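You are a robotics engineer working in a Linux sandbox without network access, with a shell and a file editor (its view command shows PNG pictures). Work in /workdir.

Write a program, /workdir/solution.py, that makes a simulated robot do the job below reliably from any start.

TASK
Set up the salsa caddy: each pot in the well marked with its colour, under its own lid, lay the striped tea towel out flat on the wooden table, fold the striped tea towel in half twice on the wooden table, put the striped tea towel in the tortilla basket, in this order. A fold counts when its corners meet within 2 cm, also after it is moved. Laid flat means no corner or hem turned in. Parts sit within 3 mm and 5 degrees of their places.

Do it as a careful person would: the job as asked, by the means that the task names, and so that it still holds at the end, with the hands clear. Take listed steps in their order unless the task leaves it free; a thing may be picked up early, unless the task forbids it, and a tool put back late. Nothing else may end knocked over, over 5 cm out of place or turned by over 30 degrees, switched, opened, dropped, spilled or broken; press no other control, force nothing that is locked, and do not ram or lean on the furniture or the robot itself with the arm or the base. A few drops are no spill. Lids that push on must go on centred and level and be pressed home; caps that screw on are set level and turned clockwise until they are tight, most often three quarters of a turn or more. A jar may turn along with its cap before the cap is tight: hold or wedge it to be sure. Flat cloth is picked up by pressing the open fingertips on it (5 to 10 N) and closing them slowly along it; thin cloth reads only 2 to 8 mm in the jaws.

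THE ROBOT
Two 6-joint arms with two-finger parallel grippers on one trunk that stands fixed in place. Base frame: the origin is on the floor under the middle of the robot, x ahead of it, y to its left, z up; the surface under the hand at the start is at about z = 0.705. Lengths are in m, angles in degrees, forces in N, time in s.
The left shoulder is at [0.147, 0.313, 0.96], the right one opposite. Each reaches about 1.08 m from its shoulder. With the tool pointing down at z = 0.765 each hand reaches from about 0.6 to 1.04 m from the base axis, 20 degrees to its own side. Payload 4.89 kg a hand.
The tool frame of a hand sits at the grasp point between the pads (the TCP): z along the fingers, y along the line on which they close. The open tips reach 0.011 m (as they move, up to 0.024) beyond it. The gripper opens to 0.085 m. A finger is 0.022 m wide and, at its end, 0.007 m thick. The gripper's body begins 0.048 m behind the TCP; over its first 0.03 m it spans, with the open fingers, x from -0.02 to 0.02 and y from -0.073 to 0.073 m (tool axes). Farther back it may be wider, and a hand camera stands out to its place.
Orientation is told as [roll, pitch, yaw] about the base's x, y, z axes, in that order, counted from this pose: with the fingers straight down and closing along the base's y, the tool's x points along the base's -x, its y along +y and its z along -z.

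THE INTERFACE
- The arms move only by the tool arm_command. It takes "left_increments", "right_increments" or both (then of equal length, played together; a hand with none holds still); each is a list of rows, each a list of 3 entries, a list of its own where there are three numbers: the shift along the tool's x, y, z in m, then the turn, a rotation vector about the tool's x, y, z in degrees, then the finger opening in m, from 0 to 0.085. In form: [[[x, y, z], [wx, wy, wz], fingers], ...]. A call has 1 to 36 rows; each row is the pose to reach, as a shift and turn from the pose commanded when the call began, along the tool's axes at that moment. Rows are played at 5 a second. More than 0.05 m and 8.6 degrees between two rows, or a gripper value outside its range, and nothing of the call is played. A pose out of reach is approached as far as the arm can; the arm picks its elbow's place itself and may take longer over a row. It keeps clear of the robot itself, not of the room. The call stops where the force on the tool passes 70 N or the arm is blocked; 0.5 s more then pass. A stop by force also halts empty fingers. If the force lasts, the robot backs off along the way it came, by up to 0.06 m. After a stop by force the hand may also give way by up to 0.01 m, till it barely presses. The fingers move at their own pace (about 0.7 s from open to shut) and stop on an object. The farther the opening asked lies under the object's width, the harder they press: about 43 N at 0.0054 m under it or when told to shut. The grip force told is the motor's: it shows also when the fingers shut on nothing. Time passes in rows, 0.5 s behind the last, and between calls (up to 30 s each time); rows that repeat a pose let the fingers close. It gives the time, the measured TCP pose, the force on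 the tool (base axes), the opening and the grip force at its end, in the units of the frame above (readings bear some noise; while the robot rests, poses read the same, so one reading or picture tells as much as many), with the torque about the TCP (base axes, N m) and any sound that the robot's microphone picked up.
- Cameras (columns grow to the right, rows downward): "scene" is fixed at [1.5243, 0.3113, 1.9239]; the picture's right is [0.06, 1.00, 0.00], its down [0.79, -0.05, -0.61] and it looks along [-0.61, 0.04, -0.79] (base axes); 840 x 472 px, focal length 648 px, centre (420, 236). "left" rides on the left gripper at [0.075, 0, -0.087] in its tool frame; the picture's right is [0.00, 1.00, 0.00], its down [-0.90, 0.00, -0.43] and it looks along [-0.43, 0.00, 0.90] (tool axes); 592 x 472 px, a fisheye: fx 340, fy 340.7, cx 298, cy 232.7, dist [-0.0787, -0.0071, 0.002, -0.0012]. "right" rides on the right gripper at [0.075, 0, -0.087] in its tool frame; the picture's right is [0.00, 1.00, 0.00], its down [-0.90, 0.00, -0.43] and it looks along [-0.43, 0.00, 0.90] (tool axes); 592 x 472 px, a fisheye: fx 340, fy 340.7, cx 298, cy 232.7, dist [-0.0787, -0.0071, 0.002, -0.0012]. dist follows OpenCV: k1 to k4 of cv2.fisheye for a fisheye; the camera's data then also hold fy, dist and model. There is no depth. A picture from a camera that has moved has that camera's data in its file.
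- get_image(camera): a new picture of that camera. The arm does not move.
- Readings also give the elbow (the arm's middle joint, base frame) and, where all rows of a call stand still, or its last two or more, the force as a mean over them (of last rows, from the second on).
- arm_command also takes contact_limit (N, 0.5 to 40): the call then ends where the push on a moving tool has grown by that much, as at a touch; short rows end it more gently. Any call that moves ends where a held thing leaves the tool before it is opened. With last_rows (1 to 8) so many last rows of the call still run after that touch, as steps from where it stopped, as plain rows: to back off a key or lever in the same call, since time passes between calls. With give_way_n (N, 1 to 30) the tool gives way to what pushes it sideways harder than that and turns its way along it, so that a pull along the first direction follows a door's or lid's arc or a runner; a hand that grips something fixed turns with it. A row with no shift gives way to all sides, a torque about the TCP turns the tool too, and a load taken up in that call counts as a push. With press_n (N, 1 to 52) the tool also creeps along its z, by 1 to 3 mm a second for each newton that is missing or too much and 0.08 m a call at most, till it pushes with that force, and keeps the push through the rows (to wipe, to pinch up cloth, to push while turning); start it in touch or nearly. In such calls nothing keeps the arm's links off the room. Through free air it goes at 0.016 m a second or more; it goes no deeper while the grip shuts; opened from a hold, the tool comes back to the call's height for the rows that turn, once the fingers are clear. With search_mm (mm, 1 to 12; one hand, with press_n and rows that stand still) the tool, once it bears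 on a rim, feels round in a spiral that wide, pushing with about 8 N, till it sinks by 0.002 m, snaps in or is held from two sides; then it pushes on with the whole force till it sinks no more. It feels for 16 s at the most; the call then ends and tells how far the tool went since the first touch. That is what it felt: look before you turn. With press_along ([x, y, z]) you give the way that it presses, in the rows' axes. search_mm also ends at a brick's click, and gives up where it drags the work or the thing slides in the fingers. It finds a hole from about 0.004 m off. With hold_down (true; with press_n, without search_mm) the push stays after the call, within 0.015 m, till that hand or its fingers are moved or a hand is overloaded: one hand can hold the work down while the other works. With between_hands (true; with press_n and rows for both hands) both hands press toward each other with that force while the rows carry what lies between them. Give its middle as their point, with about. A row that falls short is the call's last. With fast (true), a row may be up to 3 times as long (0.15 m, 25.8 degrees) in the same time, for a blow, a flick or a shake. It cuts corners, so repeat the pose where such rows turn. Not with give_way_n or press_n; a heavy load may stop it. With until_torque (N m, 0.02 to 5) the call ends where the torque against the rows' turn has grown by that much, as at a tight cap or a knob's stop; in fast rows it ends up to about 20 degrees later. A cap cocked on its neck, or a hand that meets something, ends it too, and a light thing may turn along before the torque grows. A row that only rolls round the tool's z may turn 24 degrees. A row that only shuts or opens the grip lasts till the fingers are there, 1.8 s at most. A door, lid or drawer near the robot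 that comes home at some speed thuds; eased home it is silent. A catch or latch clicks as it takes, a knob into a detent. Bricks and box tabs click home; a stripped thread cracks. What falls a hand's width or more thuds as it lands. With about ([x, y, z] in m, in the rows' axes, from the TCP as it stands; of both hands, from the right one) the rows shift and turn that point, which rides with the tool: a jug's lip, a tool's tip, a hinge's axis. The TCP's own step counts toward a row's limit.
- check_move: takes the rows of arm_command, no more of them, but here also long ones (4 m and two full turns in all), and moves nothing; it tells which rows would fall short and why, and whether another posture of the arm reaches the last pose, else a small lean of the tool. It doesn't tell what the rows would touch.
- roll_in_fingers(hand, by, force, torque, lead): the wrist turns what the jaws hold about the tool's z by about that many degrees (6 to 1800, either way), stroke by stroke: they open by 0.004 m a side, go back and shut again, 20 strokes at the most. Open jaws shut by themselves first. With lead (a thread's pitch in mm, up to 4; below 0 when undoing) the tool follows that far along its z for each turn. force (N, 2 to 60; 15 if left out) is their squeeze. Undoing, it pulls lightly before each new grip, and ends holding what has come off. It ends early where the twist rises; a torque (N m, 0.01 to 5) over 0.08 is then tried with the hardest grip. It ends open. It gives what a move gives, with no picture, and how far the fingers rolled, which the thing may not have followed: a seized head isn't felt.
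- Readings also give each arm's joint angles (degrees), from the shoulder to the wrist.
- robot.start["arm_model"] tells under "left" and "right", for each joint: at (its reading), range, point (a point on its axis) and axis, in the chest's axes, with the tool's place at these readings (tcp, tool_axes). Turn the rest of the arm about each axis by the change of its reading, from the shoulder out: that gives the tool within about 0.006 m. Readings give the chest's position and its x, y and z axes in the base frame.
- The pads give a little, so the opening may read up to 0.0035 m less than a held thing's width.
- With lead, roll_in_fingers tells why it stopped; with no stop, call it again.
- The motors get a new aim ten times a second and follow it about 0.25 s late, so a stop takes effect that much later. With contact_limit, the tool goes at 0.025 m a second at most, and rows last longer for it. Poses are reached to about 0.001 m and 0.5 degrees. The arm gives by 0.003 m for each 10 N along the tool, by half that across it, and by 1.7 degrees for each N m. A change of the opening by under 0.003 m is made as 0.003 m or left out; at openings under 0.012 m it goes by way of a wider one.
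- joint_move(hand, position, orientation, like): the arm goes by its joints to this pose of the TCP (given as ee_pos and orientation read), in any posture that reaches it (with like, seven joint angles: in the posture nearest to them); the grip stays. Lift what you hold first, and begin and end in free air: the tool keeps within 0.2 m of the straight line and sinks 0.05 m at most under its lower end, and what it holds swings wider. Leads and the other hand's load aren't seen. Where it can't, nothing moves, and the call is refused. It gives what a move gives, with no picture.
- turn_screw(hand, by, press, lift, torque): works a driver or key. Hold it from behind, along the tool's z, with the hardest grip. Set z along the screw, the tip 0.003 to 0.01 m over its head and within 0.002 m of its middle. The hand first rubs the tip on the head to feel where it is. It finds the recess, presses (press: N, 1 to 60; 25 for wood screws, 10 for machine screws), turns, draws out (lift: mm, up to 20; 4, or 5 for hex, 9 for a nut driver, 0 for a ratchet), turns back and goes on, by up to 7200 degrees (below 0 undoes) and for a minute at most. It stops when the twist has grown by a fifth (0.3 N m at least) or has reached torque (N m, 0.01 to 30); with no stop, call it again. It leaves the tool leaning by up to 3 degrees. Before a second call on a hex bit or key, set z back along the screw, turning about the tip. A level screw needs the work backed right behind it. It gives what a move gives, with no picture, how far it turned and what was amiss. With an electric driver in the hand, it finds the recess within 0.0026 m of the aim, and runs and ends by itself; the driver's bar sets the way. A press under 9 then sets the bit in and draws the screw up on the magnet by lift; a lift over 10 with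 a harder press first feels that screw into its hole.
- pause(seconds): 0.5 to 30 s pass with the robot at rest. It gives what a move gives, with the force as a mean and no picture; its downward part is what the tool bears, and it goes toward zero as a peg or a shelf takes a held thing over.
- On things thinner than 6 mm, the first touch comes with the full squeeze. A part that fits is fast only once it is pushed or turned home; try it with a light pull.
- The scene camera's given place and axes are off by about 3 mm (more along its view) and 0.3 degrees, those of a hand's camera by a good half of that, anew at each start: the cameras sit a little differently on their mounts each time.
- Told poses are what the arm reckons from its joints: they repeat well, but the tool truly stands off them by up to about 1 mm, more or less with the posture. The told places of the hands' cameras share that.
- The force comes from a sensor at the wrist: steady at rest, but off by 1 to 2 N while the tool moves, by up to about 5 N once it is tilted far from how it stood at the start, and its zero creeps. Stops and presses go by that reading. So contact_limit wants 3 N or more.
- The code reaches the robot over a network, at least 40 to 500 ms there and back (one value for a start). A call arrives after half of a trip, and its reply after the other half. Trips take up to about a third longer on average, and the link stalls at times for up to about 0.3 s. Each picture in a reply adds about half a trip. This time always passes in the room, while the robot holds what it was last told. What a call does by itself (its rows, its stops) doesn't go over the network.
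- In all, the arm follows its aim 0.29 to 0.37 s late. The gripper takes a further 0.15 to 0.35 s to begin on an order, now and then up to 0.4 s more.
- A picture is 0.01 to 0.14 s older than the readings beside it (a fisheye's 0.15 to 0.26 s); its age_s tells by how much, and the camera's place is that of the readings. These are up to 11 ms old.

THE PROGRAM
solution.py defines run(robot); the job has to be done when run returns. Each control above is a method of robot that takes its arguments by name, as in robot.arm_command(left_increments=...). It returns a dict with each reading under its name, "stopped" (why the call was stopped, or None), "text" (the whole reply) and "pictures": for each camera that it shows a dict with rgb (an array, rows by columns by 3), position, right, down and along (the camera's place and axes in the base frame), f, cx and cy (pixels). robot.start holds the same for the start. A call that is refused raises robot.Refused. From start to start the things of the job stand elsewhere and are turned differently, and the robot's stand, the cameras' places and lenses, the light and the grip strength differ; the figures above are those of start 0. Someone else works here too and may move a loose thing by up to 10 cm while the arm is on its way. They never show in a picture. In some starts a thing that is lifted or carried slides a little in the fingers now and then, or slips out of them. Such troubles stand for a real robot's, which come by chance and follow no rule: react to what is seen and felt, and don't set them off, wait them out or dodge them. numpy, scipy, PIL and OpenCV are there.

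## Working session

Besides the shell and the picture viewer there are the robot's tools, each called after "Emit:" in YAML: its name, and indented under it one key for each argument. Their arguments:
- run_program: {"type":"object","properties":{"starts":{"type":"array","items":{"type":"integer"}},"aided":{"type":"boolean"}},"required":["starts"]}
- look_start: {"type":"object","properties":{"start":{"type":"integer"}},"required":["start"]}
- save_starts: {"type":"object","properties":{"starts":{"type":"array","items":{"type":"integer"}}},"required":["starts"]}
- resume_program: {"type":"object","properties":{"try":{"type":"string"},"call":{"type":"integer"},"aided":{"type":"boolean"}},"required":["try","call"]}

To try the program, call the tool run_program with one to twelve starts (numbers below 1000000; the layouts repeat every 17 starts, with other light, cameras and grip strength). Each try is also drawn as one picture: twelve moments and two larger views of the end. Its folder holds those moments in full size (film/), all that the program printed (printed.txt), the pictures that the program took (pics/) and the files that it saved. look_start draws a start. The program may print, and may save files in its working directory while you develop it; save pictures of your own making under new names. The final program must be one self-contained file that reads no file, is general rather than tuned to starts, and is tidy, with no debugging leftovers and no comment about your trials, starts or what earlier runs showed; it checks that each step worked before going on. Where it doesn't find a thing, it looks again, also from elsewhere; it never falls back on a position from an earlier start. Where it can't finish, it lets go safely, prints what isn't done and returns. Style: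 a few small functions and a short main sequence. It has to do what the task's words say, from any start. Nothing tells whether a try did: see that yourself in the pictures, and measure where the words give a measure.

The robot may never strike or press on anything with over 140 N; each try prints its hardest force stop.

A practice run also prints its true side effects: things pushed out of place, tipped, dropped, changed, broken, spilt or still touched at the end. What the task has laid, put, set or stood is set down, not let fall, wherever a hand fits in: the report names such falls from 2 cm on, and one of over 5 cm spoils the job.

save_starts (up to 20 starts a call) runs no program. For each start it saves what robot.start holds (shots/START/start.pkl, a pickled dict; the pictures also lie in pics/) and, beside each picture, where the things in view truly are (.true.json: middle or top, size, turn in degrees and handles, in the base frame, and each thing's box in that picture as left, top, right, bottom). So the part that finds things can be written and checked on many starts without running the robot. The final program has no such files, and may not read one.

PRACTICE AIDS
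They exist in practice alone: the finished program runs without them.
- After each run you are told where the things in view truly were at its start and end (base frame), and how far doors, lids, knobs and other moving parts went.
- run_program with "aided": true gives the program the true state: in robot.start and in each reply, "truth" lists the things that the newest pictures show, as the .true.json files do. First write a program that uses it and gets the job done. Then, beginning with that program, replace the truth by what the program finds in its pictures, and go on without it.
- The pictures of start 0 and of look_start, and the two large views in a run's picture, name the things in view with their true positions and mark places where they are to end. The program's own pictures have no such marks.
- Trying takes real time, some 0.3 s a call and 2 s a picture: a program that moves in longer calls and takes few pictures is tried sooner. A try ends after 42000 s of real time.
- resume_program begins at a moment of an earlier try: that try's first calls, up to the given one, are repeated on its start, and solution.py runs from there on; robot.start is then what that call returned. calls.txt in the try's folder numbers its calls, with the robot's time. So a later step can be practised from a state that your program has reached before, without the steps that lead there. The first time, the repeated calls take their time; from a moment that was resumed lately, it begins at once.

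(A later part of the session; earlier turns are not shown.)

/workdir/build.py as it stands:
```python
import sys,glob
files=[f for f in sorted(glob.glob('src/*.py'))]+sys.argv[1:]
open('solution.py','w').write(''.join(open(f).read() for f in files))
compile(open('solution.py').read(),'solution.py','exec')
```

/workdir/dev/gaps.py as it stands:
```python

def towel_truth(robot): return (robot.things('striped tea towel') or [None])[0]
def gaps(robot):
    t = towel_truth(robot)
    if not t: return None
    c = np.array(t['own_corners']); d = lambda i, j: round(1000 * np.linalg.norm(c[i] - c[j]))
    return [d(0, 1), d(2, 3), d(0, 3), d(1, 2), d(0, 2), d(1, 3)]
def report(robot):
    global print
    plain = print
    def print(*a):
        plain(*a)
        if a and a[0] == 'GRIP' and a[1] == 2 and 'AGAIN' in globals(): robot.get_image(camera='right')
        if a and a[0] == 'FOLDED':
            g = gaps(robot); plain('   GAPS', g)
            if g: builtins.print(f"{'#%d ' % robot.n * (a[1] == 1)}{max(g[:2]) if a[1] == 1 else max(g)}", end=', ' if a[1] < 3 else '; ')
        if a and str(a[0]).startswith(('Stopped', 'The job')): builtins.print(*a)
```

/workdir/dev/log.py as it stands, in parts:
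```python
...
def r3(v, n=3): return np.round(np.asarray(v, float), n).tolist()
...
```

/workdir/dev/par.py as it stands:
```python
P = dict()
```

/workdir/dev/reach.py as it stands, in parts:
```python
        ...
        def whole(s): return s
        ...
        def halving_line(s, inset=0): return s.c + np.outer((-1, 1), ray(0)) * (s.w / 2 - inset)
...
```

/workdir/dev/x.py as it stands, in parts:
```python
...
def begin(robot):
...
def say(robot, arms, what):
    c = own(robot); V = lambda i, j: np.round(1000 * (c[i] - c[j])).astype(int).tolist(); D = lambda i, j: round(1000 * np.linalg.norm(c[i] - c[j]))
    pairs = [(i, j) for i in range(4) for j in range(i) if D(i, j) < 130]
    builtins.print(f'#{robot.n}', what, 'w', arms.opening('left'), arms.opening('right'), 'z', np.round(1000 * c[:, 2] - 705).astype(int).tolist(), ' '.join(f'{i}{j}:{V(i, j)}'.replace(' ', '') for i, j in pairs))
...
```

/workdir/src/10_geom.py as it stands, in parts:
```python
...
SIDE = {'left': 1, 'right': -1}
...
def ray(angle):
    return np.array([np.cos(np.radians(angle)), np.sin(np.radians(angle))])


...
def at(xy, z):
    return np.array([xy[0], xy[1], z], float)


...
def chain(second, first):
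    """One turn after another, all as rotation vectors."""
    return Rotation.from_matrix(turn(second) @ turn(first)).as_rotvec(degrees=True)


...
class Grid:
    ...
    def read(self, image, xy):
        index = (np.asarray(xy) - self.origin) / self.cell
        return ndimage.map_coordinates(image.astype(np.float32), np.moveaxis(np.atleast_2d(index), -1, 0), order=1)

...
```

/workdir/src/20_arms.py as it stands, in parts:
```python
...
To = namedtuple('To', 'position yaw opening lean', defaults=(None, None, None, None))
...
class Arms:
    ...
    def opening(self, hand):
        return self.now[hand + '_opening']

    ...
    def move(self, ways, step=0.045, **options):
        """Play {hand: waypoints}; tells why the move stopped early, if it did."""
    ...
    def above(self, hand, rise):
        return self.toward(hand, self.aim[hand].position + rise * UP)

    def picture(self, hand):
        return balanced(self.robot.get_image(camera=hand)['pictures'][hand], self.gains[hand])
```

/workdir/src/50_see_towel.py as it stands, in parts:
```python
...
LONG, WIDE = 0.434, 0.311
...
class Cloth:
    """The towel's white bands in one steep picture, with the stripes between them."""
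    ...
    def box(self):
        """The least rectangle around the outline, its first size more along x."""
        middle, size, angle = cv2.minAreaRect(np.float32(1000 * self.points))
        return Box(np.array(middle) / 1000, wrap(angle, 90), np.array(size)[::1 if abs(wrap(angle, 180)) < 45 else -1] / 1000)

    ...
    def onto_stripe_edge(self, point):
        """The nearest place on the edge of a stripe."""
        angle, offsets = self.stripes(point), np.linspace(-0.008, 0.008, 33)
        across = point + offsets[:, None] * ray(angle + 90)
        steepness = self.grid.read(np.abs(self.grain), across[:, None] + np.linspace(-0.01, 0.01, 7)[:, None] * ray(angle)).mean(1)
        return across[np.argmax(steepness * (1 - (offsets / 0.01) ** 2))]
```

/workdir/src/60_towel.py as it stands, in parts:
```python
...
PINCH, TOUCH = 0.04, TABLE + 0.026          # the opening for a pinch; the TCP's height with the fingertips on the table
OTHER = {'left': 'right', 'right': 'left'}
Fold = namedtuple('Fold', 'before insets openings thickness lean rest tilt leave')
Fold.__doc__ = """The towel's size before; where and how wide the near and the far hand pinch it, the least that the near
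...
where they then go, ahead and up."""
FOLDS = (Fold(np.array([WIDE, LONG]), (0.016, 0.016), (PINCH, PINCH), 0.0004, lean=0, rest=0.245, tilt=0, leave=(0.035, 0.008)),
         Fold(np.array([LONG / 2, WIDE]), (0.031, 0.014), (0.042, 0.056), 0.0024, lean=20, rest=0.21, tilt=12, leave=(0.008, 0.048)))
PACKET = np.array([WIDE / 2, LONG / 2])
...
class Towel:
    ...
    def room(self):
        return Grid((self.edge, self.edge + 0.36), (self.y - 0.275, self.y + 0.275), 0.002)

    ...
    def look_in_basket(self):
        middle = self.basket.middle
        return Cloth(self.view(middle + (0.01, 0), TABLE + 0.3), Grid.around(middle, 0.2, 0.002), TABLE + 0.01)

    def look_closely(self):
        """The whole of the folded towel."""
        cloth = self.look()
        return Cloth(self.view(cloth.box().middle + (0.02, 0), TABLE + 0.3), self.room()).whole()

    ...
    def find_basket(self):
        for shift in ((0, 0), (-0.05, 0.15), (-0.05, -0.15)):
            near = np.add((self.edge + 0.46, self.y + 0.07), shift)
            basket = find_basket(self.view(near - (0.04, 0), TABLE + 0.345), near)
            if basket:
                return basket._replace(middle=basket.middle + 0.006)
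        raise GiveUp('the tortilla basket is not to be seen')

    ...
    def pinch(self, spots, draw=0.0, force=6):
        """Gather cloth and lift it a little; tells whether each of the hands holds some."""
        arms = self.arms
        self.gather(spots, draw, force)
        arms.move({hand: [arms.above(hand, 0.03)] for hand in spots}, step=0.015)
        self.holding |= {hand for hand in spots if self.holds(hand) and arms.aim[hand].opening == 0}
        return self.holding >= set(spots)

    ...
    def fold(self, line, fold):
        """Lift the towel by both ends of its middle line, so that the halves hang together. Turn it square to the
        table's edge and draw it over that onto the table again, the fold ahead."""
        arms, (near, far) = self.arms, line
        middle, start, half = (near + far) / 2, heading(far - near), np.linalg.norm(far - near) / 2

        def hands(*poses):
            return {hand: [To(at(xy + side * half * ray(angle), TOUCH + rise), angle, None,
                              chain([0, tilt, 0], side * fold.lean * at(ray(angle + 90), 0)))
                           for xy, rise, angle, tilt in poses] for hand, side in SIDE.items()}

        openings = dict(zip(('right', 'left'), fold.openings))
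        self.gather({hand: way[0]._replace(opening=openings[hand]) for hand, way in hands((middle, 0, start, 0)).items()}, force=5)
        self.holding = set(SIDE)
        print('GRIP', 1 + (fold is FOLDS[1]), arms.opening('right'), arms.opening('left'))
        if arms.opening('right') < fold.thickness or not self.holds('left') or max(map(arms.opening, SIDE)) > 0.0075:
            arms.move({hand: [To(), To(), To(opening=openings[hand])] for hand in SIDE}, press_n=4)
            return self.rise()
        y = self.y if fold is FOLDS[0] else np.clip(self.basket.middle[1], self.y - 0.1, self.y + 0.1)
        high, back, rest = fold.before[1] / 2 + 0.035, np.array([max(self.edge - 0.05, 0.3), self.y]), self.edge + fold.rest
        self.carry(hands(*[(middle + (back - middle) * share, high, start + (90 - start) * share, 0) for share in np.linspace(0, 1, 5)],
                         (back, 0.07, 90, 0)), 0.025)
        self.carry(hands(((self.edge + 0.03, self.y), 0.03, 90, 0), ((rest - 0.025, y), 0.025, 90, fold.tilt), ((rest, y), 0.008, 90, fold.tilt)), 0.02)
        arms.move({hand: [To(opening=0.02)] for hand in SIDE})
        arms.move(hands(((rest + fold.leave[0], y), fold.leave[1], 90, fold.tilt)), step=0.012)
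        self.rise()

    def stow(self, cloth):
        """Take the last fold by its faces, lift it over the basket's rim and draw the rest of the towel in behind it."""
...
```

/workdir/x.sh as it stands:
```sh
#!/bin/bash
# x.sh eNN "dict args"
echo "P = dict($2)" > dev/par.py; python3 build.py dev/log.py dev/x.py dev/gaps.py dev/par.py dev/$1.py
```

```bash
cd /workdir; python3 - <<'E'
import re
s=open('src/60_towel.py').read()
s=s.replace("""FOLDS = (Fold(np.array([WIDE, LONG]), (0.016, 0.016), (PINCH, PINCH), 0.0004, lean=0, rest=0.245, tilt=0, leave=(0.035, 0.008)),
         Fold(np.array([LONG / 2, WIDE]), (0.031, 0.014), (0.042, 0.056), 0.0024, lean=20, rest=0.21, tilt=12, leave=(0.008, 0.048)))""",
"""FOLDS = (Fold(np.array([WIDE, LONG]), (0.016, 0.016), (PINCH, PINCH), 0.0004, lean=0, rest=0.245, tilt=0, leave=(0.035, 0.008)),
         Fold(np.array([LONG / 2, WIDE]), (0.014, 0.014), (0.052, 0.048), 0.0024, lean=12, rest=0.21, tilt=12, leave=(0.008, 0.048)))""")
s=s.replace("chain([0, tilt, 0], side * fold.lean * at(ray(angle + 90), 0)))","chain([0, tilt, 0], max(side, 0) * fold.lean * at(ray(angle + 90), 0)))")
s=s.replace("for hand, way in hands((middle, 0, start, 0)).items()}, force=5)","for hand, way in hands((middle, 0, start, 0)).items()}, force=8)")
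open('src/60_towel.py','w').write(s)
E
cat > dev/e45.py <<'E'
def run(robot):
    robot, arms, t = begin(robot); report(robot)
    global FOLDS
    FOLDS = (FOLDS[0], FOLDS[1]._replace(**P.get('fold', {})))
    cloth = Cloth(arms.picture('left'), t.room()).whole()
    line = np.array([cloth.onto_stripe_edge(end) for end in cloth.halving_line(FOLDS[1].insets)]) + (0, P.get('dy', 0))
    carry = t.carry
    def told(*a, **k):
        carry(*a, **k)
        if t.holding:
            say(robot, arms, 'carried')
            if P.get('short'): arms.picture('right'); raise TimeUp
    t.carry = told
    gather = t.gather
    def seen(*a, **k):
        gather(*a, **{**k, **P.get('gather', {})}); say(robot, arms, f'{P} gathered'); arms.picture('right'); arms.picture('left')
    t.gather = seen
    try: t.fold(line, FOLDS[1])
    except TimeUp: return
    cloth = t.look_closely(); say(robot, arms, f'{r3(cloth.box().size)}')
    if P.get('stow'):
        t.basket = t.find_basket(); t.stow(cloth); cloth = t.look_in_basket().whole(); say(robot, arms, f'{r3(cloth.box().size)}')
E
./x.sh e45 "stow=1"
```

```text
(no output)
```

Emit:
resume_program:
  try: "036_start39"
  call: 74
  aided: true

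```text
start 39: the program ran to its end; ended at 191 s after 22 calls; force stops 0; side effects: none; picture: runs/055_start39/film.png
truly, at the start (base frame, m): salsa pot middle [0.668, 0.537, 0.738], turned 88.0 degrees; salsa lid middle [0.574, 0.394, 0.726], turned -50.0 degrees; salsa pot middle [0.686, 0.415, 0.738], turned -78.0 degrees; salsa lid middle [0.568, 0.658, 0.726], turned 167.0 degrees; salsa pot middle [0.668, 0.665, 0.736], turned 127.0 degrees; salsa lid middle [0.57, 0.539, 0.728], turned -133.0 degrees; striped tea towel middle [0.519, 0.18, 0.73], its own corners [[0.504, 0.141, 0.706], [0.494, 0.3, 0.706], [0.535, 0.242, 0.706], [0.531, 0.019, 0.706]], 22% lying open; wooden table top [0.686, -0.136, 0.705], turned 0.0 degrees; tortilla basket top [0.79, 0.19, 0.709], turned -87.0 degrees; salsa caddy middle [0.467, 0.52, 0.717], turned -90.0 degrees; salsa pot board middle [0.635, 0.531, 0.709], turned -87.0 degrees; coffee mill crank middle [0.69, -0.337, 0.903], turned to 0.0 degrees (shut 0.0, open 360.0); tortilla basket middle [0.79, 0.19, 0.725], turned -87.0 degrees
truly, at the end (base frame, m): salsa pot middle [0.668, 0.537, 0.738], turned 88.0 degrees; salsa lid middle [0.574, 0.394, 0.726], turned -50.0 degrees; salsa pot middle [0.686, 0.415, 0.738], turned -78.0 degrees; salsa lid middle [0.568, 0.658, 0.726], turned 167.0 degrees; salsa pot middle [0.668, 0.665, 0.736], turned 127.0 degrees; salsa lid middle [0.57, 0.539, 0.728], turned -133.0 degrees; striped tea towel middle [0.488, 0.119, 0.708], its own corners [[0.385, -0.026, 0.706], [0.383, -0.022, 0.708], [0.386, 0.268, 0.708], [0.389, 0.264, 0.706]], 47% lying open; wooden table top [0.686, -0.136, 0.705], turned 0.0 degrees; tortilla basket top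 [0.824, 0.185, 0.709], turned -90.0 degrees; tortilla basket middle [0.824, 0.185, 0.725], turned -90.0 degrees; coffee mill crank middle [0.69, -0.337, 0.903], turned to 0.0 degrees (shut 0.0, open 360.0); teal gym shorts middle [0.47, -0.283, 0.74], its own corners (two of the hem, then the upper outer ends) [[0.519, -0.294, 0.706], [0.514, -0.177, 0.706], [0.403, -0.164, 0.71], [0.38, -0.312, 0.707]], the middle of its top edge [0.449, -0.206, 0.706], 18% lying open; coffee mill middle [0.69, -0.27, 0.788], turned -90.0 degrees; coffee mill drawer middle [0.668, -0.27, 0.737], slid to 0.0 (shut 0.0, open 0.075); mug middle [0.644, -0.431, 0.751], turned 150.0 degrees; coffee dripper middle [0.907, -0.228, 0.864], turned 170.0 degrees
truly, parts that move: coffee mill crank turns from 0 (shut) to 360 (open) degrees: 0 at the start, 0 to 0 on the way, 0 at the end; coffee mill drawer slides from 0 (shut) to 75 (open) mm: 0 at the start, 0 to 0 on the way, 0 at the end
#6 {'stow': 1} gathered w 0.0035 0.0083 z [1, 3, 3, 1] 10:[-2,5,2] 32:[3,-4,-2]
#14 [0.222, 0.298] w 0.0851 0.0848 z [1, 3, 3, 1] 10:[-2,5,2] 32:[3,-4,-2]
#22 [0.0, 0.0] w 0.0851 0.0848 z [1, 3, 3, 1] 10:[-2,4,2] 32:[3,-4,-2]
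```

```bash
cd /workdir; cat > zs.py <<'E'
import glob,cv2,numpy as np,sys
ims=[]
for r in sys.argv[1:]:
    r,_,k=r.partition(':')
    for f in [f for f in sorted(glob.glob(f'runs/{r}_start*/pics/*t.png')) if '/000_' not in f and (k or 'right' in f)][slice(*eval(k)) if k else slice(None)]:
        im=np.ascontiguousarray(cv2.resize(cv2.imread(f)[170:330,170:426],None,fx=1.4,fy=1.4,interpolation=cv2.INTER_CUBIC)[::-1,::-1]); cv2.putText(im,r+' '+f.split('/')[-1][:5],(2,12),0,.4,(255,0,0)); ims.append(im)
n=min(len(ims),4); ims+=[0*ims[0]]*(-len(ims)%n)
cv2.imwrite('viz/b.png',np.vstack([np.hstack(ims[i:i+n]) for i in range(0,len(ims),n)]))
E
python3 zs.py 055:1,3; grep -v TOWEL runs/055_start39/log.txt | cut -c1-150 | head -18
```

```text
#1 PIC left
#2 t=155/7 l [0.5877,0.1173,0.7721] o=[0.1,12.0,-0.8] F=[0.4,-0.1,-0.2] w=0.048 g=0.1  
#2 t=155/7 r [0.3973,0.1206,0.7712] o=[-0.1,0.1,-1.2] F=[0.4,-0.1,0.9] w=0.0515 g=0.2  
#3 t=158/16 l [0.5884,0.1178,0.7294] o=[0.1,11.9,-0.9] F=[0.0,0.6,1.5] w=0.048 g=0.8 {'contact_limit': 4} stopped in row 10 (left hand): the force on 
#3 t=158/16 r [0.3982,0.1205,0.7286] o=[0.0,0.1,-1.2] F=[-0.1,0.1,2.3] w=0.0518 g=0.6 {'contact_limit': 4} stopped in row 10 (left hand): the force on
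#4 t=159/24 l [0.5883,0.1178,0.729] o=[-0.1,11.6,-0.9] F=[0.3,-0.1,8.8] w=0.0483 g=0.3 {'press_n': 8} 
#4 t=159/24 r [0.3982,0.1206,0.7281] o=[0.0,0.0,-1.2] F=[-0.6,-0.8,6.8] w=0.0518 g=0.9 {'press_n': 8} 
#5 t=162/55 l [0.5889,0.1168,0.732] o=[0.0,11.3,-1.2] F=[0.2,0.4,8.3] w=0.0102 g=2.3 {'press_n': 8} 
#5 t=162/55 r [0.3982,0.1212,0.7319] o=[0.2,0.1,-1.2] F=[-1.2,-1.3,9.8] w=0.0128 g=7.1 {'press_n': 8} 
#6 t=164/76 l [0.5887,0.1179,0.7321] o=[0.3,12.0,-1.3] F=[-0.2,1.0,2.8] w=0.0035 g=33.6  
#6 t=164/76 r [0.3985,0.1214,0.7344] o=[0.1,-0.1,-1.2] F=[1.0,-0.3,6.8] w=0.0083 g=15.1  
#7 PIC right
#8 PIC left
GRIP 2 0.0083 0.0035
#9 t=166/119 l [0.5883,0.1179,0.731] o=[0.3,11.8,-1.3] F=[-0.2,0.3,0.2] w=0.048 g=0.0 {'press_n': 4} 
#9 t=166/119 r [0.3979,0.1215,0.7327] o=[0.1,-0.1,-1.2] F=[0.2,-0.5,-0.1] w=0.0515 g=0.0 {'press_n': 4} 
#10 t=168/128 l [0.5883,0.1181,0.8211] o=[0.2,11.8,-1.3] F=[0.8,0.2,-0.7] w=0.048 g=0.0  
#10 t=168/128 r [0.3981,0.1212,0.8229] o=[0.1,-0.2,-1.3] F=[0.9,0.3,0.0] w=0.0515 g=0.1  
```

View /workdir/viz/b.png

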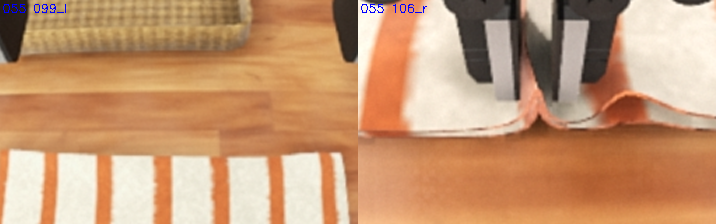

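```bash
cd /workdir; python3 - <<'E'
s=open('src/60_towel.py').read()
old=s[s.index("        self.gather({hand: way[0]._replace(opening=openings[hand])"):s.index("        y = self.y if fold is FOLDS[0]")]
new="""        held = self.pinch({hand: way[0]._replace(opening=openings[hand]) for hand, way in hands((middle, 0, start, 0)).items()}, force=fold.force)
        print('GRIP', 1 + (fold is FOLDS[1]), arms.opening('right'), arms.opening('left'))
        if not held:
            raise Lost
"""
s=s.replace(old,new).replace("'before insets openings thickness lean rest tilt leave'","'before insets openings force lean rest tilt leave'")
s=s.replace("(PINCH, PINCH), 0.0004, lean=0","(PINCH, PINCH), force=6, lean=0").replace("(0.052, 0.048), 0.0024, lean=12","(0.052, 0.048), force=8, lean=12")
open('src/60_towel.py','w').write(s)
E
./x.sh e45 "stow=1"
```

```text
(no output)
```

Emit:
resume_program:
  try: "036_start39"
  call: 74
  aided: true

```text
start 39: the program ran to its end; ended at 209 s after 29 calls; force stops 0; side effects: none; picture: runs/056_start39/film.png
truly, at the start (base frame, m): salsa pot middle [0.668, 0.537, 0.738], turned 88.0 degrees; salsa lid middle [0.574, 0.394, 0.726], turned -50.0 degrees; salsa pot middle [0.686, 0.415, 0.738], turned -78.0 degrees; salsa lid middle [0.568, 0.658, 0.726], turned 167.0 degrees; salsa pot middle [0.668, 0.665, 0.736], turned 127.0 degrees; salsa lid middle [0.57, 0.539, 0.728], turned -133.0 degrees; striped tea towel middle [0.519, 0.18, 0.73], its own corners [[0.504, 0.141, 0.706], [0.494, 0.3, 0.706], [0.535, 0.242, 0.706], [0.531, 0.019, 0.706]], 22% lying open; wooden table top [0.686, -0.136, 0.705], turned 0.0 degrees; tortilla basket top [0.79, 0.19, 0.709], turned -87.0 degrees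; salsa caddy middle [0.467, 0.52, 0.717], turned -90.0 degrees; salsa pot board middle [0.635, 0.531, 0.709], turned -87.0 degrees; coffee mill crank middle [0.69, -0.337, 0.903], turned to 0.0 degrees (shut 0.0, open 360.0); tortilla basket middle [0.79, 0.19, 0.725], turned -87.0 degrees
truly, at the end (base frame, m): salsa pot middle [0.668, 0.537, 0.738], turned 88.0 degrees; salsa lid middle [0.574, 0.394, 0.726], turned -50.0 degrees; salsa pot middle [0.686, 0.415, 0.738], turned -78.0 degrees; salsa lid middle [0.568, 0.658, 0.726], turned 167.0 degrees; salsa pot middle [0.668, 0.665, 0.736], turned 127.0 degrees; salsa lid middle [0.57, 0.539, 0.728], turned -133.0 degrees; striped tea towel middle [0.859, 0.182, 0.713], its own corners [[0.787, 0.079, 0.711], [0.791, 0.077, 0.71], [0.785, 0.076, 0.715], [0.786, 0.076, 0.713]], 25% lying open; wooden table top [0.686, -0.136, 0.705], turned 0.0 degrees; tortilla basket top [0.824, 0.185, 0.709], turned -90.0 degrees; coffee mill crank middle [0.69, -0.337, 0.903], turned to 0.0 degrees (shut 0.0, open 360.0); tortilla basket middle [0.824, 0.185, 0.725], turned -90.0 degrees; teal gym shorts middle [0.47, -0.283, 0.74], its own corners (two of the hem, then the upper outer ends) [[0.519, -0.294, 0.706], [0.514, -0.177, 0.706], [0.403, -0.164, 0.71], [0.38, -0.312, 0.707]], the middle of its top edge [0.449, -0.206, 0.706], 18% lying open; coffee mill middle [0.69, -0.27, 0.788], turned -90.0 degrees; coffee mill drawer middle [0.668, -0.27, 0.737], slid to 0.0 (shut 0.0, open 0.075); mug middle [0.644, -0.431, 0.751], turned 150.0 degrees; coffee dripper middle [0.907, -0.228, 0.864], turned 170.0 degrees
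truly, parts that move: coffee mill crank turns from 0 (shut) to 360 (open) degrees: 0 at the start, 0 to 0 on the way, 0 at the end; coffee mill drawer slides from 0 (shut) to 75 (open) mm: 0 at the start, 0 to 0 on the way, 0 at the end
#6 {'stow': 1} gathered w 0.0048 0.008 z [1, 3, 3, 1] 10:[-2,4,2] 32:[4,-4,-2]
#10 carried w 0.0032 0.0045 z [-74, -64, -69, -72] 10:[5,-2,10] 20:[-3,-3,5] 21:[-8,-1,-5] 30:[-2,0,2] 31:[-7,2,-8] 32:[1,3,-3]
#11 carried w 0.0035 0.0045 z [2, 1, 6, 3] 10:[13,-6,-1] 20:[-2,-6,4] 21:[-15,0,5] 30:[0,-2,1] 31:[-13,4,2] 32:[2,4,-3]
#18 [0.162, 0.223] w 0.0851 0.0851 z [2, 1, 6, 3] 10:[13,-7,-1] 20:[-2,-7,4] 21:[-15,0,5] 30:[0,-3,1] 31:[-13,4,2] 32:[2,4,-3]
#24 carried w 0.0026 0.0851 z [6, 5, 10, 8] 10:[5,-2,-1] 20:[-1,-4,4] 21:[-6,-2,5] 30:[0,-3,2] 31:[-5,-1,3] 32:[1,1,-2]
#25 carried w 0.0026 0.0851 z [6, 5, 10, 8] 10:[4,-3,-1] 20:[-2,-4,4] 21:[-6,-1,5] 30:[-1,-4,2] 31:[-5,-1,3] 32:[1,0,-2]
#29 [0.16, 0.222] w 0.0851 0.0851 z [6, 5, 10, 8] 10:[4,-2,-1] 20:[-2,-3,4] 21:[-6,-1,5] 30:[-1,-3,2] 31:[-5,-1,3] 32:[1,0,-2]
```

```bash
cd /workdir; cat > t30.py <<'E'
import re,glob,numpy as np,ast
for f in sorted(glob.glob('runs/049_start*/log.txt')):
    L=open(f).read().split('\n'); last=None; seq=[]
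    for i,l in enumerate(L):
        if l.startswith('#'):
            n=l.split()[0]
            if not seq or seq[-1][0]!=n: seq.append([n,last])
        if 'TOWEL' in l:
            last=np.array(ast.literal_eval(l.split('TOWEL ')[1].split(' open')[0]))
            if seq: seq[-1][1]=last
        if l.startswith('GRIP 1'): k=len(seq)
        if l.startswith('FOLDED 1'):
            c=seq[k-6][1]; sides=[round(1000*np.linalg.norm(c[a]-c[b])) for a,b in((0,1),(2,3),(0,3),(1,2),(0,2),(1,3))]
            print(f[14:16],n,sides,' | '.join(' '.join(str(np.round(1000*(c[a]-c[b])).astype(int).tolist()).replace(' ','') for a,b in((0,1),(3,2))) for _,c in [seq[k],seq[k+1],seq[k+3]]))
E
python3 t30.py
```

```text
62 #65 [427, 435, 313, 312, 530, 535] [0,11,20] [4,16,-1] | [-1,10,20] [7,16,-1] | [0,5,0] [1,7,-1]
62 #201 [434, 424, 309, 308, 530, 528] [10,-4,-2] [8,-6,0] | [7,-3,-1] [8,-5,0] | [1,-5,-8] [0,-4,-3]
64 #92 [431, 424, 311, 306, 532, 522] [12,-10,-5] [9,-5,-4] | [12,-10,-4] [10,-6,-3] | [-2,-9,-9] [-3,-4,-7]
64 #248 [431, 417, 293, 315, 538, 505] [-25,-10,-1] [2,-23,11] | [-26,-9,-1] [2,-23,11] | [-4,-3,3] [10,-22,-1]
65 #87 [436, 430, 311, 313, 535, 533] [2,3,0] [3,-3,1] | [3,4,0] [3,-2,1] | [1,1,-2] [0,0,-2]
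65 #248 [426, 432, 313, 299, 529, 524] [-12,2,-5] [-3,-3,-1] | [-10,1,-6] [-3,-3,-1] | [-2,-1,1] [-1,-1,2]
66 #129 [430, 430, 307, 311, 538, 521] [9,11,-1] [3,12,3] | [10,12,-1] [4,13,4] | [4,7,-3] [4,7,-1]
67 #228 [431, 430, 301, 309, 529, 526] [2,-1,0] [6,-5,-3] | [2,-2,1] [6,-6,-3] | [2,1,-2] [-2,-2,-6]
68 #98 [431, 433, 305, 317, 530, 534] [7,3,5] [6,0,0] | [7,4,5] [5,0,0] | [2,2,-1] [-1,0,-4]
68 #262 [426, 420, 306, 306, 530, 513] [7,12,0] [23,25,10] | [8,12,0] [23,25,9] | [-4,7,-13] [2,8,0]
69 #126 [435, 429, 310, 307, 530, 532] [-14,-4,-4] [-4,-1,2] | [-13,-3,-4] [-3,-1,1] | [-2,-1,4] [0,-1,3]
70 #140 [435, 431, 304, 317, 533, 532] [7,5,0] [4,-3,1] | [8,5,0] [3,-3,2] | [1,1,-2] [1,-2,-2]
70 #227 [431, 434, 311, 310, 534, 531] [-1,-2,0] [-20,0,1] | [-2,-1,1] [-20,0,1] | [1,-2,2] [1,3,2]
71 #73 [436, 430, 305, 312, 529, 534] [2,5,2] [7,2,-2] | [1,5,2] [6,2,-1] | [4,1,-2] [-3,0,-2]
71 #174 [428, 431, 307, 309, 537, 520] [-6,6,-1] [-3,7,0] | [-5,6,-1] [-3,7,1] | [-1,5,3] [0,6,2]
71 #272 [430, 421, 297, 308, 526, 519] [18,0,-2] [12,15,14] | [16,1,-2] [12,15,15] | [0,2,-6] [1,7,-1]
72 #143 [430, 431, 307, 313, 534, 527] [1,0,-1] [9,-4,-2] | [2,0,-1] [10,-4,-2] | [2,-2,-1] [-1,-4,-5]
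73 #73 [433, 433, 307, 313, 539, 526] [3,-9,-1] [6,-6,-1] | [4,-8,0] [6,-6,-2] | [1,-6,-1] [0,-6,-3]
73 #146 [432, 432, 313, 314, 529, 538] [-10,-3,0] [-3,-5,-3] | [-8,-2,0] [-2,-5,-2] | [1,1,1] [-7,1,2]
73 #298 [429, 428, 303, 310, 528, 525] [8,6,3] [18,18,3] | [7,5,3] [17,17,2] | [3,7,-1] [4,16,-2]
```

```bash
cd /workdir; ./x.sh e45 "dy=.006,fold=dict(openings=(.05,.048))"
```

```text
(no output)
```

Emit:
resume_program:
  try: "036_start39"
  call: 74
  aided: true

```text
start 39: the program ran to its end; ended at 186 s after 18 calls; force stops 0; side effects: none; picture: runs/057_start39/film.png
truly, at the start (base frame, m): salsa pot middle [0.668, 0.537, 0.738], turned 88.0 degrees; salsa lid middle [0.574, 0.394, 0.726], turned -50.0 degrees; salsa pot middle [0.686, 0.415, 0.738], turned -78.0 degrees; salsa lid middle [0.568, 0.658, 0.726], turned 167.0 degrees; salsa pot middle [0.668, 0.665, 0.736], turned 127.0 degrees; salsa lid middle [0.57, 0.539, 0.728], turned -133.0 degrees; striped tea towel middle [0.519, 0.18, 0.73], its own corners [[0.504, 0.141, 0.706], [0.494, 0.3, 0.706], [0.535, 0.242, 0.706], [0.531, 0.019, 0.706]], 22% lying open; wooden table top [0.686, -0.136, 0.705], turned 0.0 degrees; tortilla basket top [0.79, 0.19, 0.709], turned -87.0 degrees; salsa caddy middle [0.467, 0.52, 0.717], turned -90.0 degrees; salsa pot board middle [0.635, 0.531, 0.709], turned -87.0 degrees; coffee mill crank middle [0.69, -0.337, 0.903], turned to 0.0 degrees (shut 0.0, open 360.0); tortilla basket middle [0.79, 0.19, 0.725], turned -87.0 degrees
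truly, at the end (base frame, m): salsa pot middle [0.668, 0.537, 0.738], turned 88.0 degrees; salsa lid middle [0.574, 0.394, 0.726], turned -50.0 degrees; salsa pot middle [0.686, 0.415, 0.738], turned -78.0 degrees; salsa lid middle [0.568, 0.658, 0.726], turned 167.0 degrees; salsa pot middle [0.668, 0.665, 0.736], turned 127.0 degrees; salsa lid middle [0.57, 0.539, 0.728], turned -133.0 degrees; striped tea towel middle [0.456, 0.21, 0.711], its own corners [[0.312, 0.258, 0.708], [0.407, 0.074, 0.706], [0.408, 0.072, 0.708], [0.313, 0.249, 0.714]], 33% lying open; wooden table top [0.686, -0.136, 0.705], turned 0.0 degrees; tortilla basket top [0.824, 0.185, 0.709], turned -90.0 degrees; coffee mill crank middle [0.69, -0.337, 0.903], turned to 0.0 degrees (shut 0.0, open 360.0); teal gym shorts middle [0.47, -0.283, 0.74], its own corners (two of the hem, then the upper outer ends) [[0.519, -0.294, 0.706], [0.514, -0.177, 0.706], [0.403, -0.164, 0.71], [0.38, -0.312, 0.707]], the middle of its top edge [0.449, -0.206, 0.706], 18% lying open; coffee mill middle [0.69, -0.27, 0.788], turned -90.0 degrees; coffee mill drawer middle [0.668, -0.27, 0.737], slid to 0.0 (shut 0.0, open 0.075); mug middle [0.644, -0.431, 0.751], turned 150.0 degrees; salsa caddy middle [0.467, 0.52, 0.717], turned -90.0 degrees
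truly, parts that move: coffee mill crank turns from 0 (shut) to 360 (open) degrees: 0 at the start, 0 to 0 on the way, 0 at the end; coffee mill drawer slides from 0 (shut) to 75 (open) mm: 0 at the start, 0 to 0 on the way, 0 at the end
#6 {'dy': 0.006, 'fold': {'openings': (0.05, 0.048)}} gathered w 0.0038 0.0038 z [1, 3, 4, 1] 10:[-2,5,2] 32:[3,-1,-3]
#10 carried w 0.0035 0.0029 z [-158, -72, -69, -155] 21:[-2,-7,3] 30:[-11,-30,3]
#11 carried w 0.0035 0.0032 z [3, 1, 2, 8] 21:[2,-1,1] 30:[1,-9,5]
#18 [0.226, 0.248] w 0.0851 0.0851 z [3, 1, 3, 9] 21:[1,-2,2] 30:[1,-9,6]
```

```bash
cd /workdir; ./x.sh e45 "dy=-.003,fold=dict(openings=(.05,.048))"
```

```text
(no output)
```

Emit:
resume_program:
  try: "036_start39"
  call: 74
  aided: true

```text
start 39: the program ran to its end; ended at 186 s after 18 calls; force stops 0; side effects: none; picture: runs/058_start39/film.png
truly, at the start (base frame, m): salsa pot middle [0.668, 0.537, 0.738], turned 88.0 degrees; salsa lid middle [0.574, 0.394, 0.726], turned -50.0 degrees; salsa pot middle [0.686, 0.415, 0.738], turned -78.0 degrees; salsa lid middle [0.568, 0.658, 0.726], turned 167.0 degrees; salsa pot middle [0.668, 0.665, 0.736], turned 127.0 degrees; salsa lid middle [0.57, 0.539, 0.728], turned -133.0 degrees; striped tea towel middle [0.519, 0.18, 0.73], its own corners [[0.504, 0.141, 0.706], [0.494, 0.3, 0.706], [0.535, 0.242, 0.706], [0.531, 0.019, 0.706]], 22% lying open; wooden table top [0.686, -0.136, 0.705], turned 0.0 degrees; tortilla basket top [0.79, 0.19, 0.709], turned -87.0 degrees; salsa caddy middle [0.467, 0.52, 0.717], turned -90.0 degrees; salsa pot board middle [0.635, 0.531, 0.709], turned -87.0 degrees; coffee mill crank middle [0.69, -0.337, 0.903], turned to 0.0 degrees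 (shut 0.0, open 360.0); tortilla basket middle [0.79, 0.19, 0.725], turned -87.0 degrees
truly, at the end (base frame, m): salsa pot middle [0.668, 0.537, 0.738], turned 88.0 degrees; salsa lid middle [0.574, 0.394, 0.726], turned -50.0 degrees; salsa pot middle [0.686, 0.415, 0.738], turned -78.0 degrees; salsa lid middle [0.568, 0.658, 0.726], turned 167.0 degrees; salsa pot middle [0.668, 0.665, 0.736], turned 127.0 degrees; salsa lid middle [0.57, 0.539, 0.728], turned -133.0 degrees; striped tea towel middle [0.459, 0.205, 0.713], its own corners [[0.319, 0.243, 0.706], [0.419, 0.067, 0.706], [0.402, 0.076, 0.706], [0.325, 0.198, 0.706]], 32% lying open; wooden table top [0.686, -0.136, 0.705], turned 0.0 degrees; tortilla basket top [0.824, 0.185, 0.709], turned -90.0 degrees; coffee mill crank middle [0.69, -0.337, 0.903], turned to 0.0 degrees (shut 0.0, open 360.0); teal gym shorts middle [0.47, -0.283, 0.74], its own corners (two of the hem, then the upper outer ends) [[0.519, -0.294, 0.706], [0.514, -0.177, 0.706], [0.403, -0.164, 0.71], [0.38, -0.312, 0.707]], the middle of its top edge [0.449, -0.206, 0.706], 18% lying open; coffee mill middle [0.69, -0.27, 0.788], turned -90.0 degrees; coffee mill drawer middle [0.668, -0.27, 0.737], slid to 0.0 (shut 0.0, open 0.075); mug middle [0.644, -0.431, 0.751], turned 150.0 degrees; salsa caddy middle [0.467, 0.52, 0.717], turned -90.0 degrees
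truly, parts that move: coffee mill crank turns from 0 (shut) to 360 (open) degrees: 0 at the start, 0 to 0 on the way, 0 at the end; coffee mill drawer slides from 0 (shut) to 75 (open) mm: 0 at the start, 0 to 0 on the way, 0 at the end
#6 {'dy': -0.003, 'fold': {'openings': (0.05, 0.048)}} gathered w 0.0032 0.0099 z [1, 3, 3, 1] 10:[-2,4,2] 32:[3,-3,-2]
#10 carried w 0.0032 0.0099 z [-154, -58, -72, -148] 21:[-1,2,-14] 30:[-31,-53,6]
#11 carried w 0.0032 0.0099 z [1, 1, 1, 1] 21:[-17,9,0] 30:[6,-45,0]
#18 [0.225, 0.242] w 0.0851 0.0851 z [1, 1, 1, 1] 21:[-17,9,0] 30:[6,-45,0]
```

```bash
cd /workdir; python3 zs.py 056:2,4 057:2,4 058:2,4
```

```text
(no output)
```

View /workdir/viz/b.png

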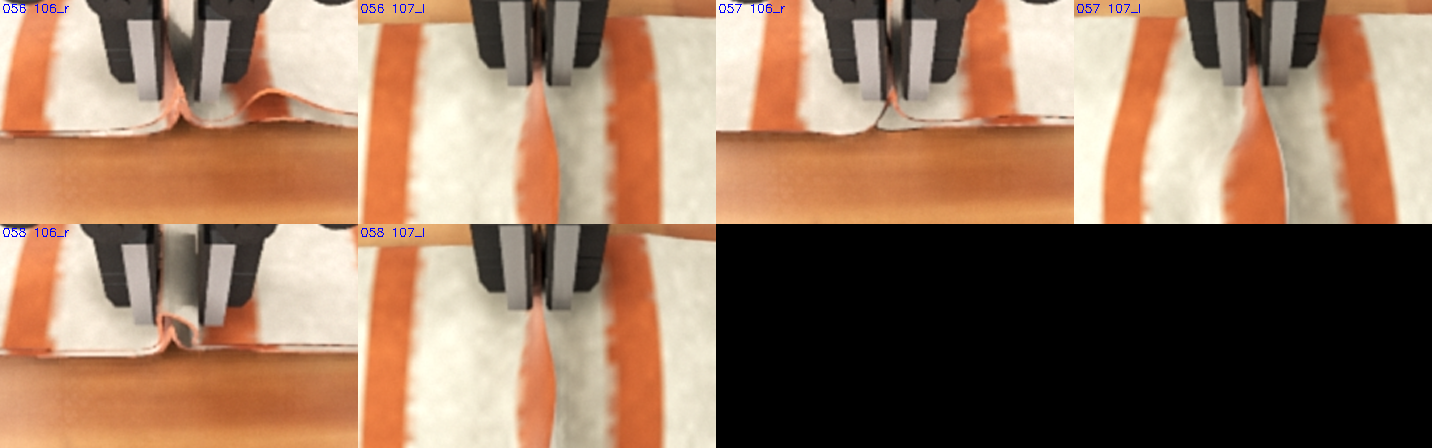

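```bash
cd /workdir; cat > dev/e46.py <<'E'
def run(robot):
    robot, arms, t = begin(robot)
    hem, spine = np.array([0.384 + P.get('inset', .014), 0.1205 + P['dy']]), np.array([0.588, 0.120 + P.get('sdy', 0)])
    S = {'right': To(at(hem, 0), -1, P.get('opening', .05), np.zeros(3)), 'left': To(at(spine, 0), -1, P.get('far', .05), np.array([0, 12., 0]))}
    force = P.get('force', 8)
    arms.move({h: [s._replace(position=at(s.position, TOUCH + r)) for r in (0.1, 0.04)] for h, s in S.items()})
    def gather(hands):
        B = lambda f, **k: arms.move({h: f(h) for h in hands}, **k)
        B(lambda h: [To(at(S[h].position, TOUCH - 0.012), lean=S[h].lean)], step=0.005, contact_limit=4)
        B(lambda h: [To(), To()], press_n=force)
        B(lambda h: [To(opening=o) for o in np.linspace(S[h].opening, P.get('until', .012), P.get('rows', 3) + 1)[1:]], press_n=force)
        B(lambda h: [arms.above(h, P.get('ease', 0.003))._replace(opening=0)])
    if P.get('lift') is None: gather(SIDE)
    else:
        gather(['left']); arms.move({'left': [arms.above('left', P['lift'])]}, step=0.015); arms.picture('right')
        gather(['right'])
    say(robot, arms, f'{P} gathered'); arms.picture('right')
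    arms.move({h: [To(at(s.position, TOUCH + 0.04), lean=s.lean)] for h, s in S.items()}, step=0.015); say(robot, arms, 'up'); arms.picture('right')
    arms.move({h: [To(at(s.position, TOUCH + 0.19), lean=s.lean)] for h, s in S.items()}, step=0.025); say(robot, arms, 'hang')
E
./x.sh e46 "dy=.0065,lift=.025"
```

```text
(no output)
```

Emit:
resume_program:
  try: "036_start39"
  call: 74
  aided: true

```text
start 39: the program ran to its end; ended at 178 s after 15 calls; force stops 0; side effects: taco towel is still touched; picture: runs/059_start39/film.png
truly, at the start (base frame, m): salsa pot middle [0.668, 0.537, 0.738], turned 88.0 degrees; salsa lid middle [0.574, 0.394, 0.726], turned -50.0 degrees; salsa pot middle [0.686, 0.415, 0.738], turned -78.0 degrees; salsa lid middle [0.568, 0.658, 0.726], turned 167.0 degrees; salsa pot middle [0.668, 0.665, 0.736], turned 127.0 degrees; salsa lid middle [0.57, 0.539, 0.728], turned -133.0 degrees; striped tea towel middle [0.519, 0.18, 0.73], its own corners [[0.504, 0.141, 0.706], [0.494, 0.3, 0.706], [0.535, 0.242, 0.706], [0.531, 0.019, 0.706]], 22% lying open; wooden table top [0.686, -0.136, 0.705], turned 0.0 degrees; tortilla basket top [0.79, 0.19, 0.709], turned -87.0 degrees; salsa caddy middle [0.467, 0.52, 0.717], turned -90.0 degrees; salsa pot board middle [0.635, 0.531, 0.709], turned -87.0 degrees; coffee mill crank middle [0.69, -0.337, 0.903], turned to 0.0 degrees (shut 0.0, open 360.0); tortilla basket middle [0.79, 0.19, 0.725], turned -87.0 degrees
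truly, at the end (base frame, m): salsa pot middle [0.668, 0.537, 0.738], turned 88.0 degrees; salsa lid middle [0.574, 0.394, 0.726], turned -50.0 degrees; salsa pot middle [0.686, 0.415, 0.738], turned -78.0 degrees; salsa lid middle [0.568, 0.658, 0.726], turned 167.0 degrees; salsa pot middle [0.668, 0.665, 0.736], turned 127.0 degrees; salsa lid middle [0.57, 0.539, 0.728], turned -133.0 degrees; striped tea towel middle [0.508, 0.122, 0.812], its own corners [[0.463, 0.082, 0.706], [0.391, 0.123, 0.756], [0.388, 0.124, 0.757], [0.483, 0.179, 0.706]], 12% lying open; wooden table top [0.686, -0.136, 0.705], turned 0.0 degrees; tortilla basket top [0.824, 0.185, 0.709], turned -90.0 degrees; tortilla basket middle [0.824, 0.185, 0.725], turned -90.0 degrees; coffee pad middle [0.8, -0.175, 0.723], turned 0.0 degrees; coffee pad middle [0.8, -0.175, 0.711], turned 0.0 degrees; coffee mill middle [0.69, -0.27, 0.788], turned -90.0 degrees; coffee mill drawer middle [0.668, -0.27, 0.737], slid to 0.0 (shut 0.0, open 0.075); salsa caddy middle [0.467, 0.52, 0.717], turned -90.0 degrees
truly, parts that move: coffee mill crank turns from 0 (shut) to 360 (open) degrees: 0 at the start, 0 to 0 on the way, 0 at the end; coffee mill drawer slides from 0 (shut) to 75 (open) mm: 0 at the start, 0 to 0 on the way, 0 at the end
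#11 {'dy': 0.0065, 'lift': 0.025} gathered w 0.0032 0.0032 z [1, 3, 3, 1] 10:[-3,5,2] 32:[3,-2,-2]
#13 up w 0.0032 0.0029 z [1, 3, 3, 1] 10:[-7,13,2] 32:[3,-2,-2]
#15 hang w 0.0032 0.0029 z [1, 52, 51, 1] 10:[-71,42,51] 20:[-74,43,50] 21:[-3,1,-1] 30:[22,98,0] 31:[93,56,-51] 32:[96,55,-50]
```

```bash
cd /workdir; ./x.sh e46 "dy=-.0025,opening=.085,far=.085,rows=12"
```

```text
(no output)
```

Emit:
resume_program:
  try: "036_start39"
  call: 74
  aided: true

```text
start 39: the program ran to its end; ended at 172 s after 9 calls; force stops 0; side effects: taco towel is still touched; picture: runs/060_start39/film.png
truly, at the start (base frame, m): salsa pot middle [0.668, 0.537, 0.738], turned 88.0 degrees; salsa lid middle [0.574, 0.394, 0.726], turned -50.0 degrees; salsa pot middle [0.686, 0.415, 0.738], turned -78.0 degrees; salsa lid middle [0.568, 0.658, 0.726], turned 167.0 degrees; salsa pot middle [0.668, 0.665, 0.736], turned 127.0 degrees; salsa lid middle [0.57, 0.539, 0.728], turned -133.0 degrees; striped tea towel middle [0.519, 0.18, 0.73], its own corners [[0.504, 0.141, 0.706], [0.494, 0.3, 0.706], [0.535, 0.242, 0.706], [0.531, 0.019, 0.706]], 22% lying open; wooden table top [0.686, -0.136, 0.705], turned 0.0 degrees; tortilla basket top [0.79, 0.19, 0.709], turned -87.0 degrees; salsa caddy middle [0.467, 0.52, 0.717], turned -90.0 degrees; salsa pot board middle [0.635, 0.531, 0.709], turned -87.0 degrees; coffee mill crank middle [0.69, -0.337, 0.903], turned to 0.0 degrees (shut 0.0, open 360.0); tortilla basket middle [0.79, 0.19, 0.725], turned -87.0 degrees
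truly, at the end (base frame, m): salsa pot middle [0.668, 0.537, 0.738], turned 88.0 degrees; salsa lid middle [0.574, 0.394, 0.726], turned -50.0 degrees; salsa pot middle [0.686, 0.415, 0.738], turned -78.0 degrees; salsa lid middle [0.568, 0.658, 0.726], turned 167.0 degrees; salsa pot middle [0.668, 0.665, 0.736], turned 127.0 degrees; salsa lid middle [0.57, 0.539, 0.728], turned -133.0 degrees; striped tea towel middle [0.509, 0.121, 0.813], its own corners [[0.489, 0.066, 0.706], [0.38, 0.111, 0.784], [0.378, 0.112, 0.769], [0.468, 0.192, 0.706]], 13% lying open; wooden table top [0.686, -0.136, 0.705], turned 0.0 degrees; tortilla basket top [0.824, 0.185, 0.709], turned -90.0 degrees; tortilla basket middle [0.824, 0.185, 0.725], turned -90.0 degrees; coffee pad middle [0.8, -0.175, 0.723], turned 0.0 degrees; coffee pad middle [0.8, -0.175, 0.711], turned 0.0 degrees; coffee mill middle [0.69, -0.27, 0.788], turned -90.0 degrees; coffee mill drawer middle [0.668, -0.27, 0.737], slid to 0.0 (shut 0.0, open 0.075); teal gym shorts middle [0.47, -0.283, 0.74], its own corners (two of the hem, then the upper outer ends) [[0.519, -0.294, 0.706], [0.514, -0.177, 0.706], [0.403, -0.164, 0.71], [0.38, -0.312, 0.707]], the middle of its top edge [0.449, -0.206, 0.706], 18% lying open
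truly, parts that move: coffee mill crank turns from 0 (shut) to 360 (open) degrees: 0 at the start, 0 to 0 on the way, 0 at the end; coffee mill drawer slides from 0 (shut) to 75 (open) mm: 0 at the start, 0 to 0 on the way, 0 at the end
#5 {'dy': -0.0025, 'opening': 0.085, 'far': 0.085, 'rows': 12} gathered w 0.0035 0.0102 z [1, 3, 3, 1] 10:[-1,4,2] 32:[2,-3,-2]
#7 up w 0.0032 0.0102 z [1, 3, 3, 1] 10:[-5,13,2] 32:[2,-2,-2]
#9 hang w 0.0032 0.0102 z [1, 79, 64, 1] 21:[-4,1,-15] 30:[-21,126,0]
```

```bash
cd /workdir; python3 zs.py 059 060
```

```text
(no output)
```

View /workdir/viz/b.png

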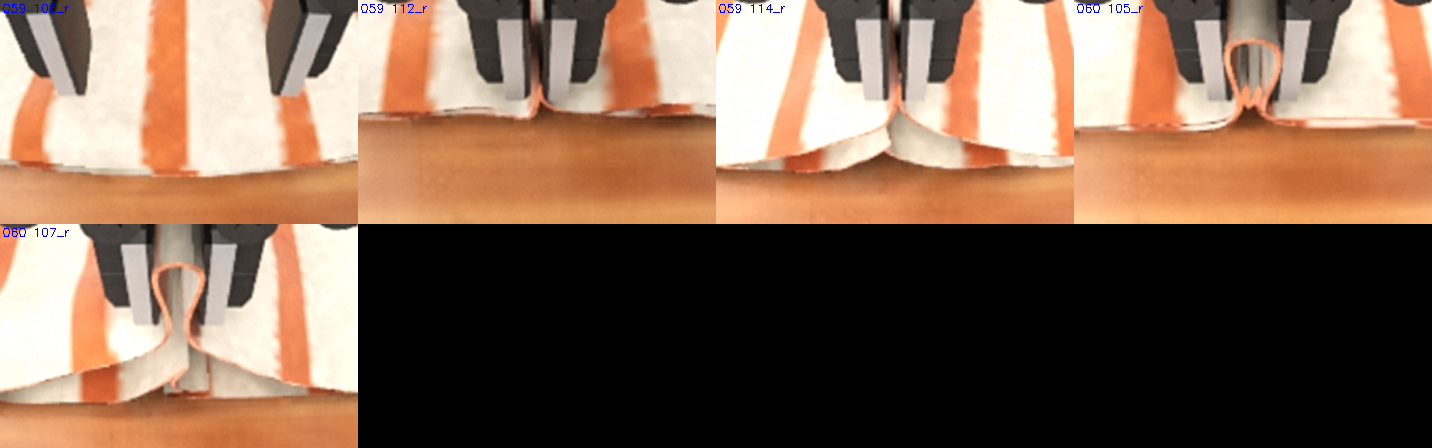

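```bash
cd /workdir; sed -i "s/    arms.move({h: \[To(at(s.position, TOUCH + 0.19), lean=s.lean)\] for h, s in S.items()}, step=0.025); say(robot, arms, 'hang')/    if P.get('hang'): arms.move({h: [To(at(s.position, TOUCH + 0.19), lean=s.lean)] for h, s in S.items()}, step=0.025); say(robot, arms, 'hang')/" dev/e46.py; ./x.sh e46 "dy=.0065,opening=.06,rows=4"
```

```text
(no output)
```

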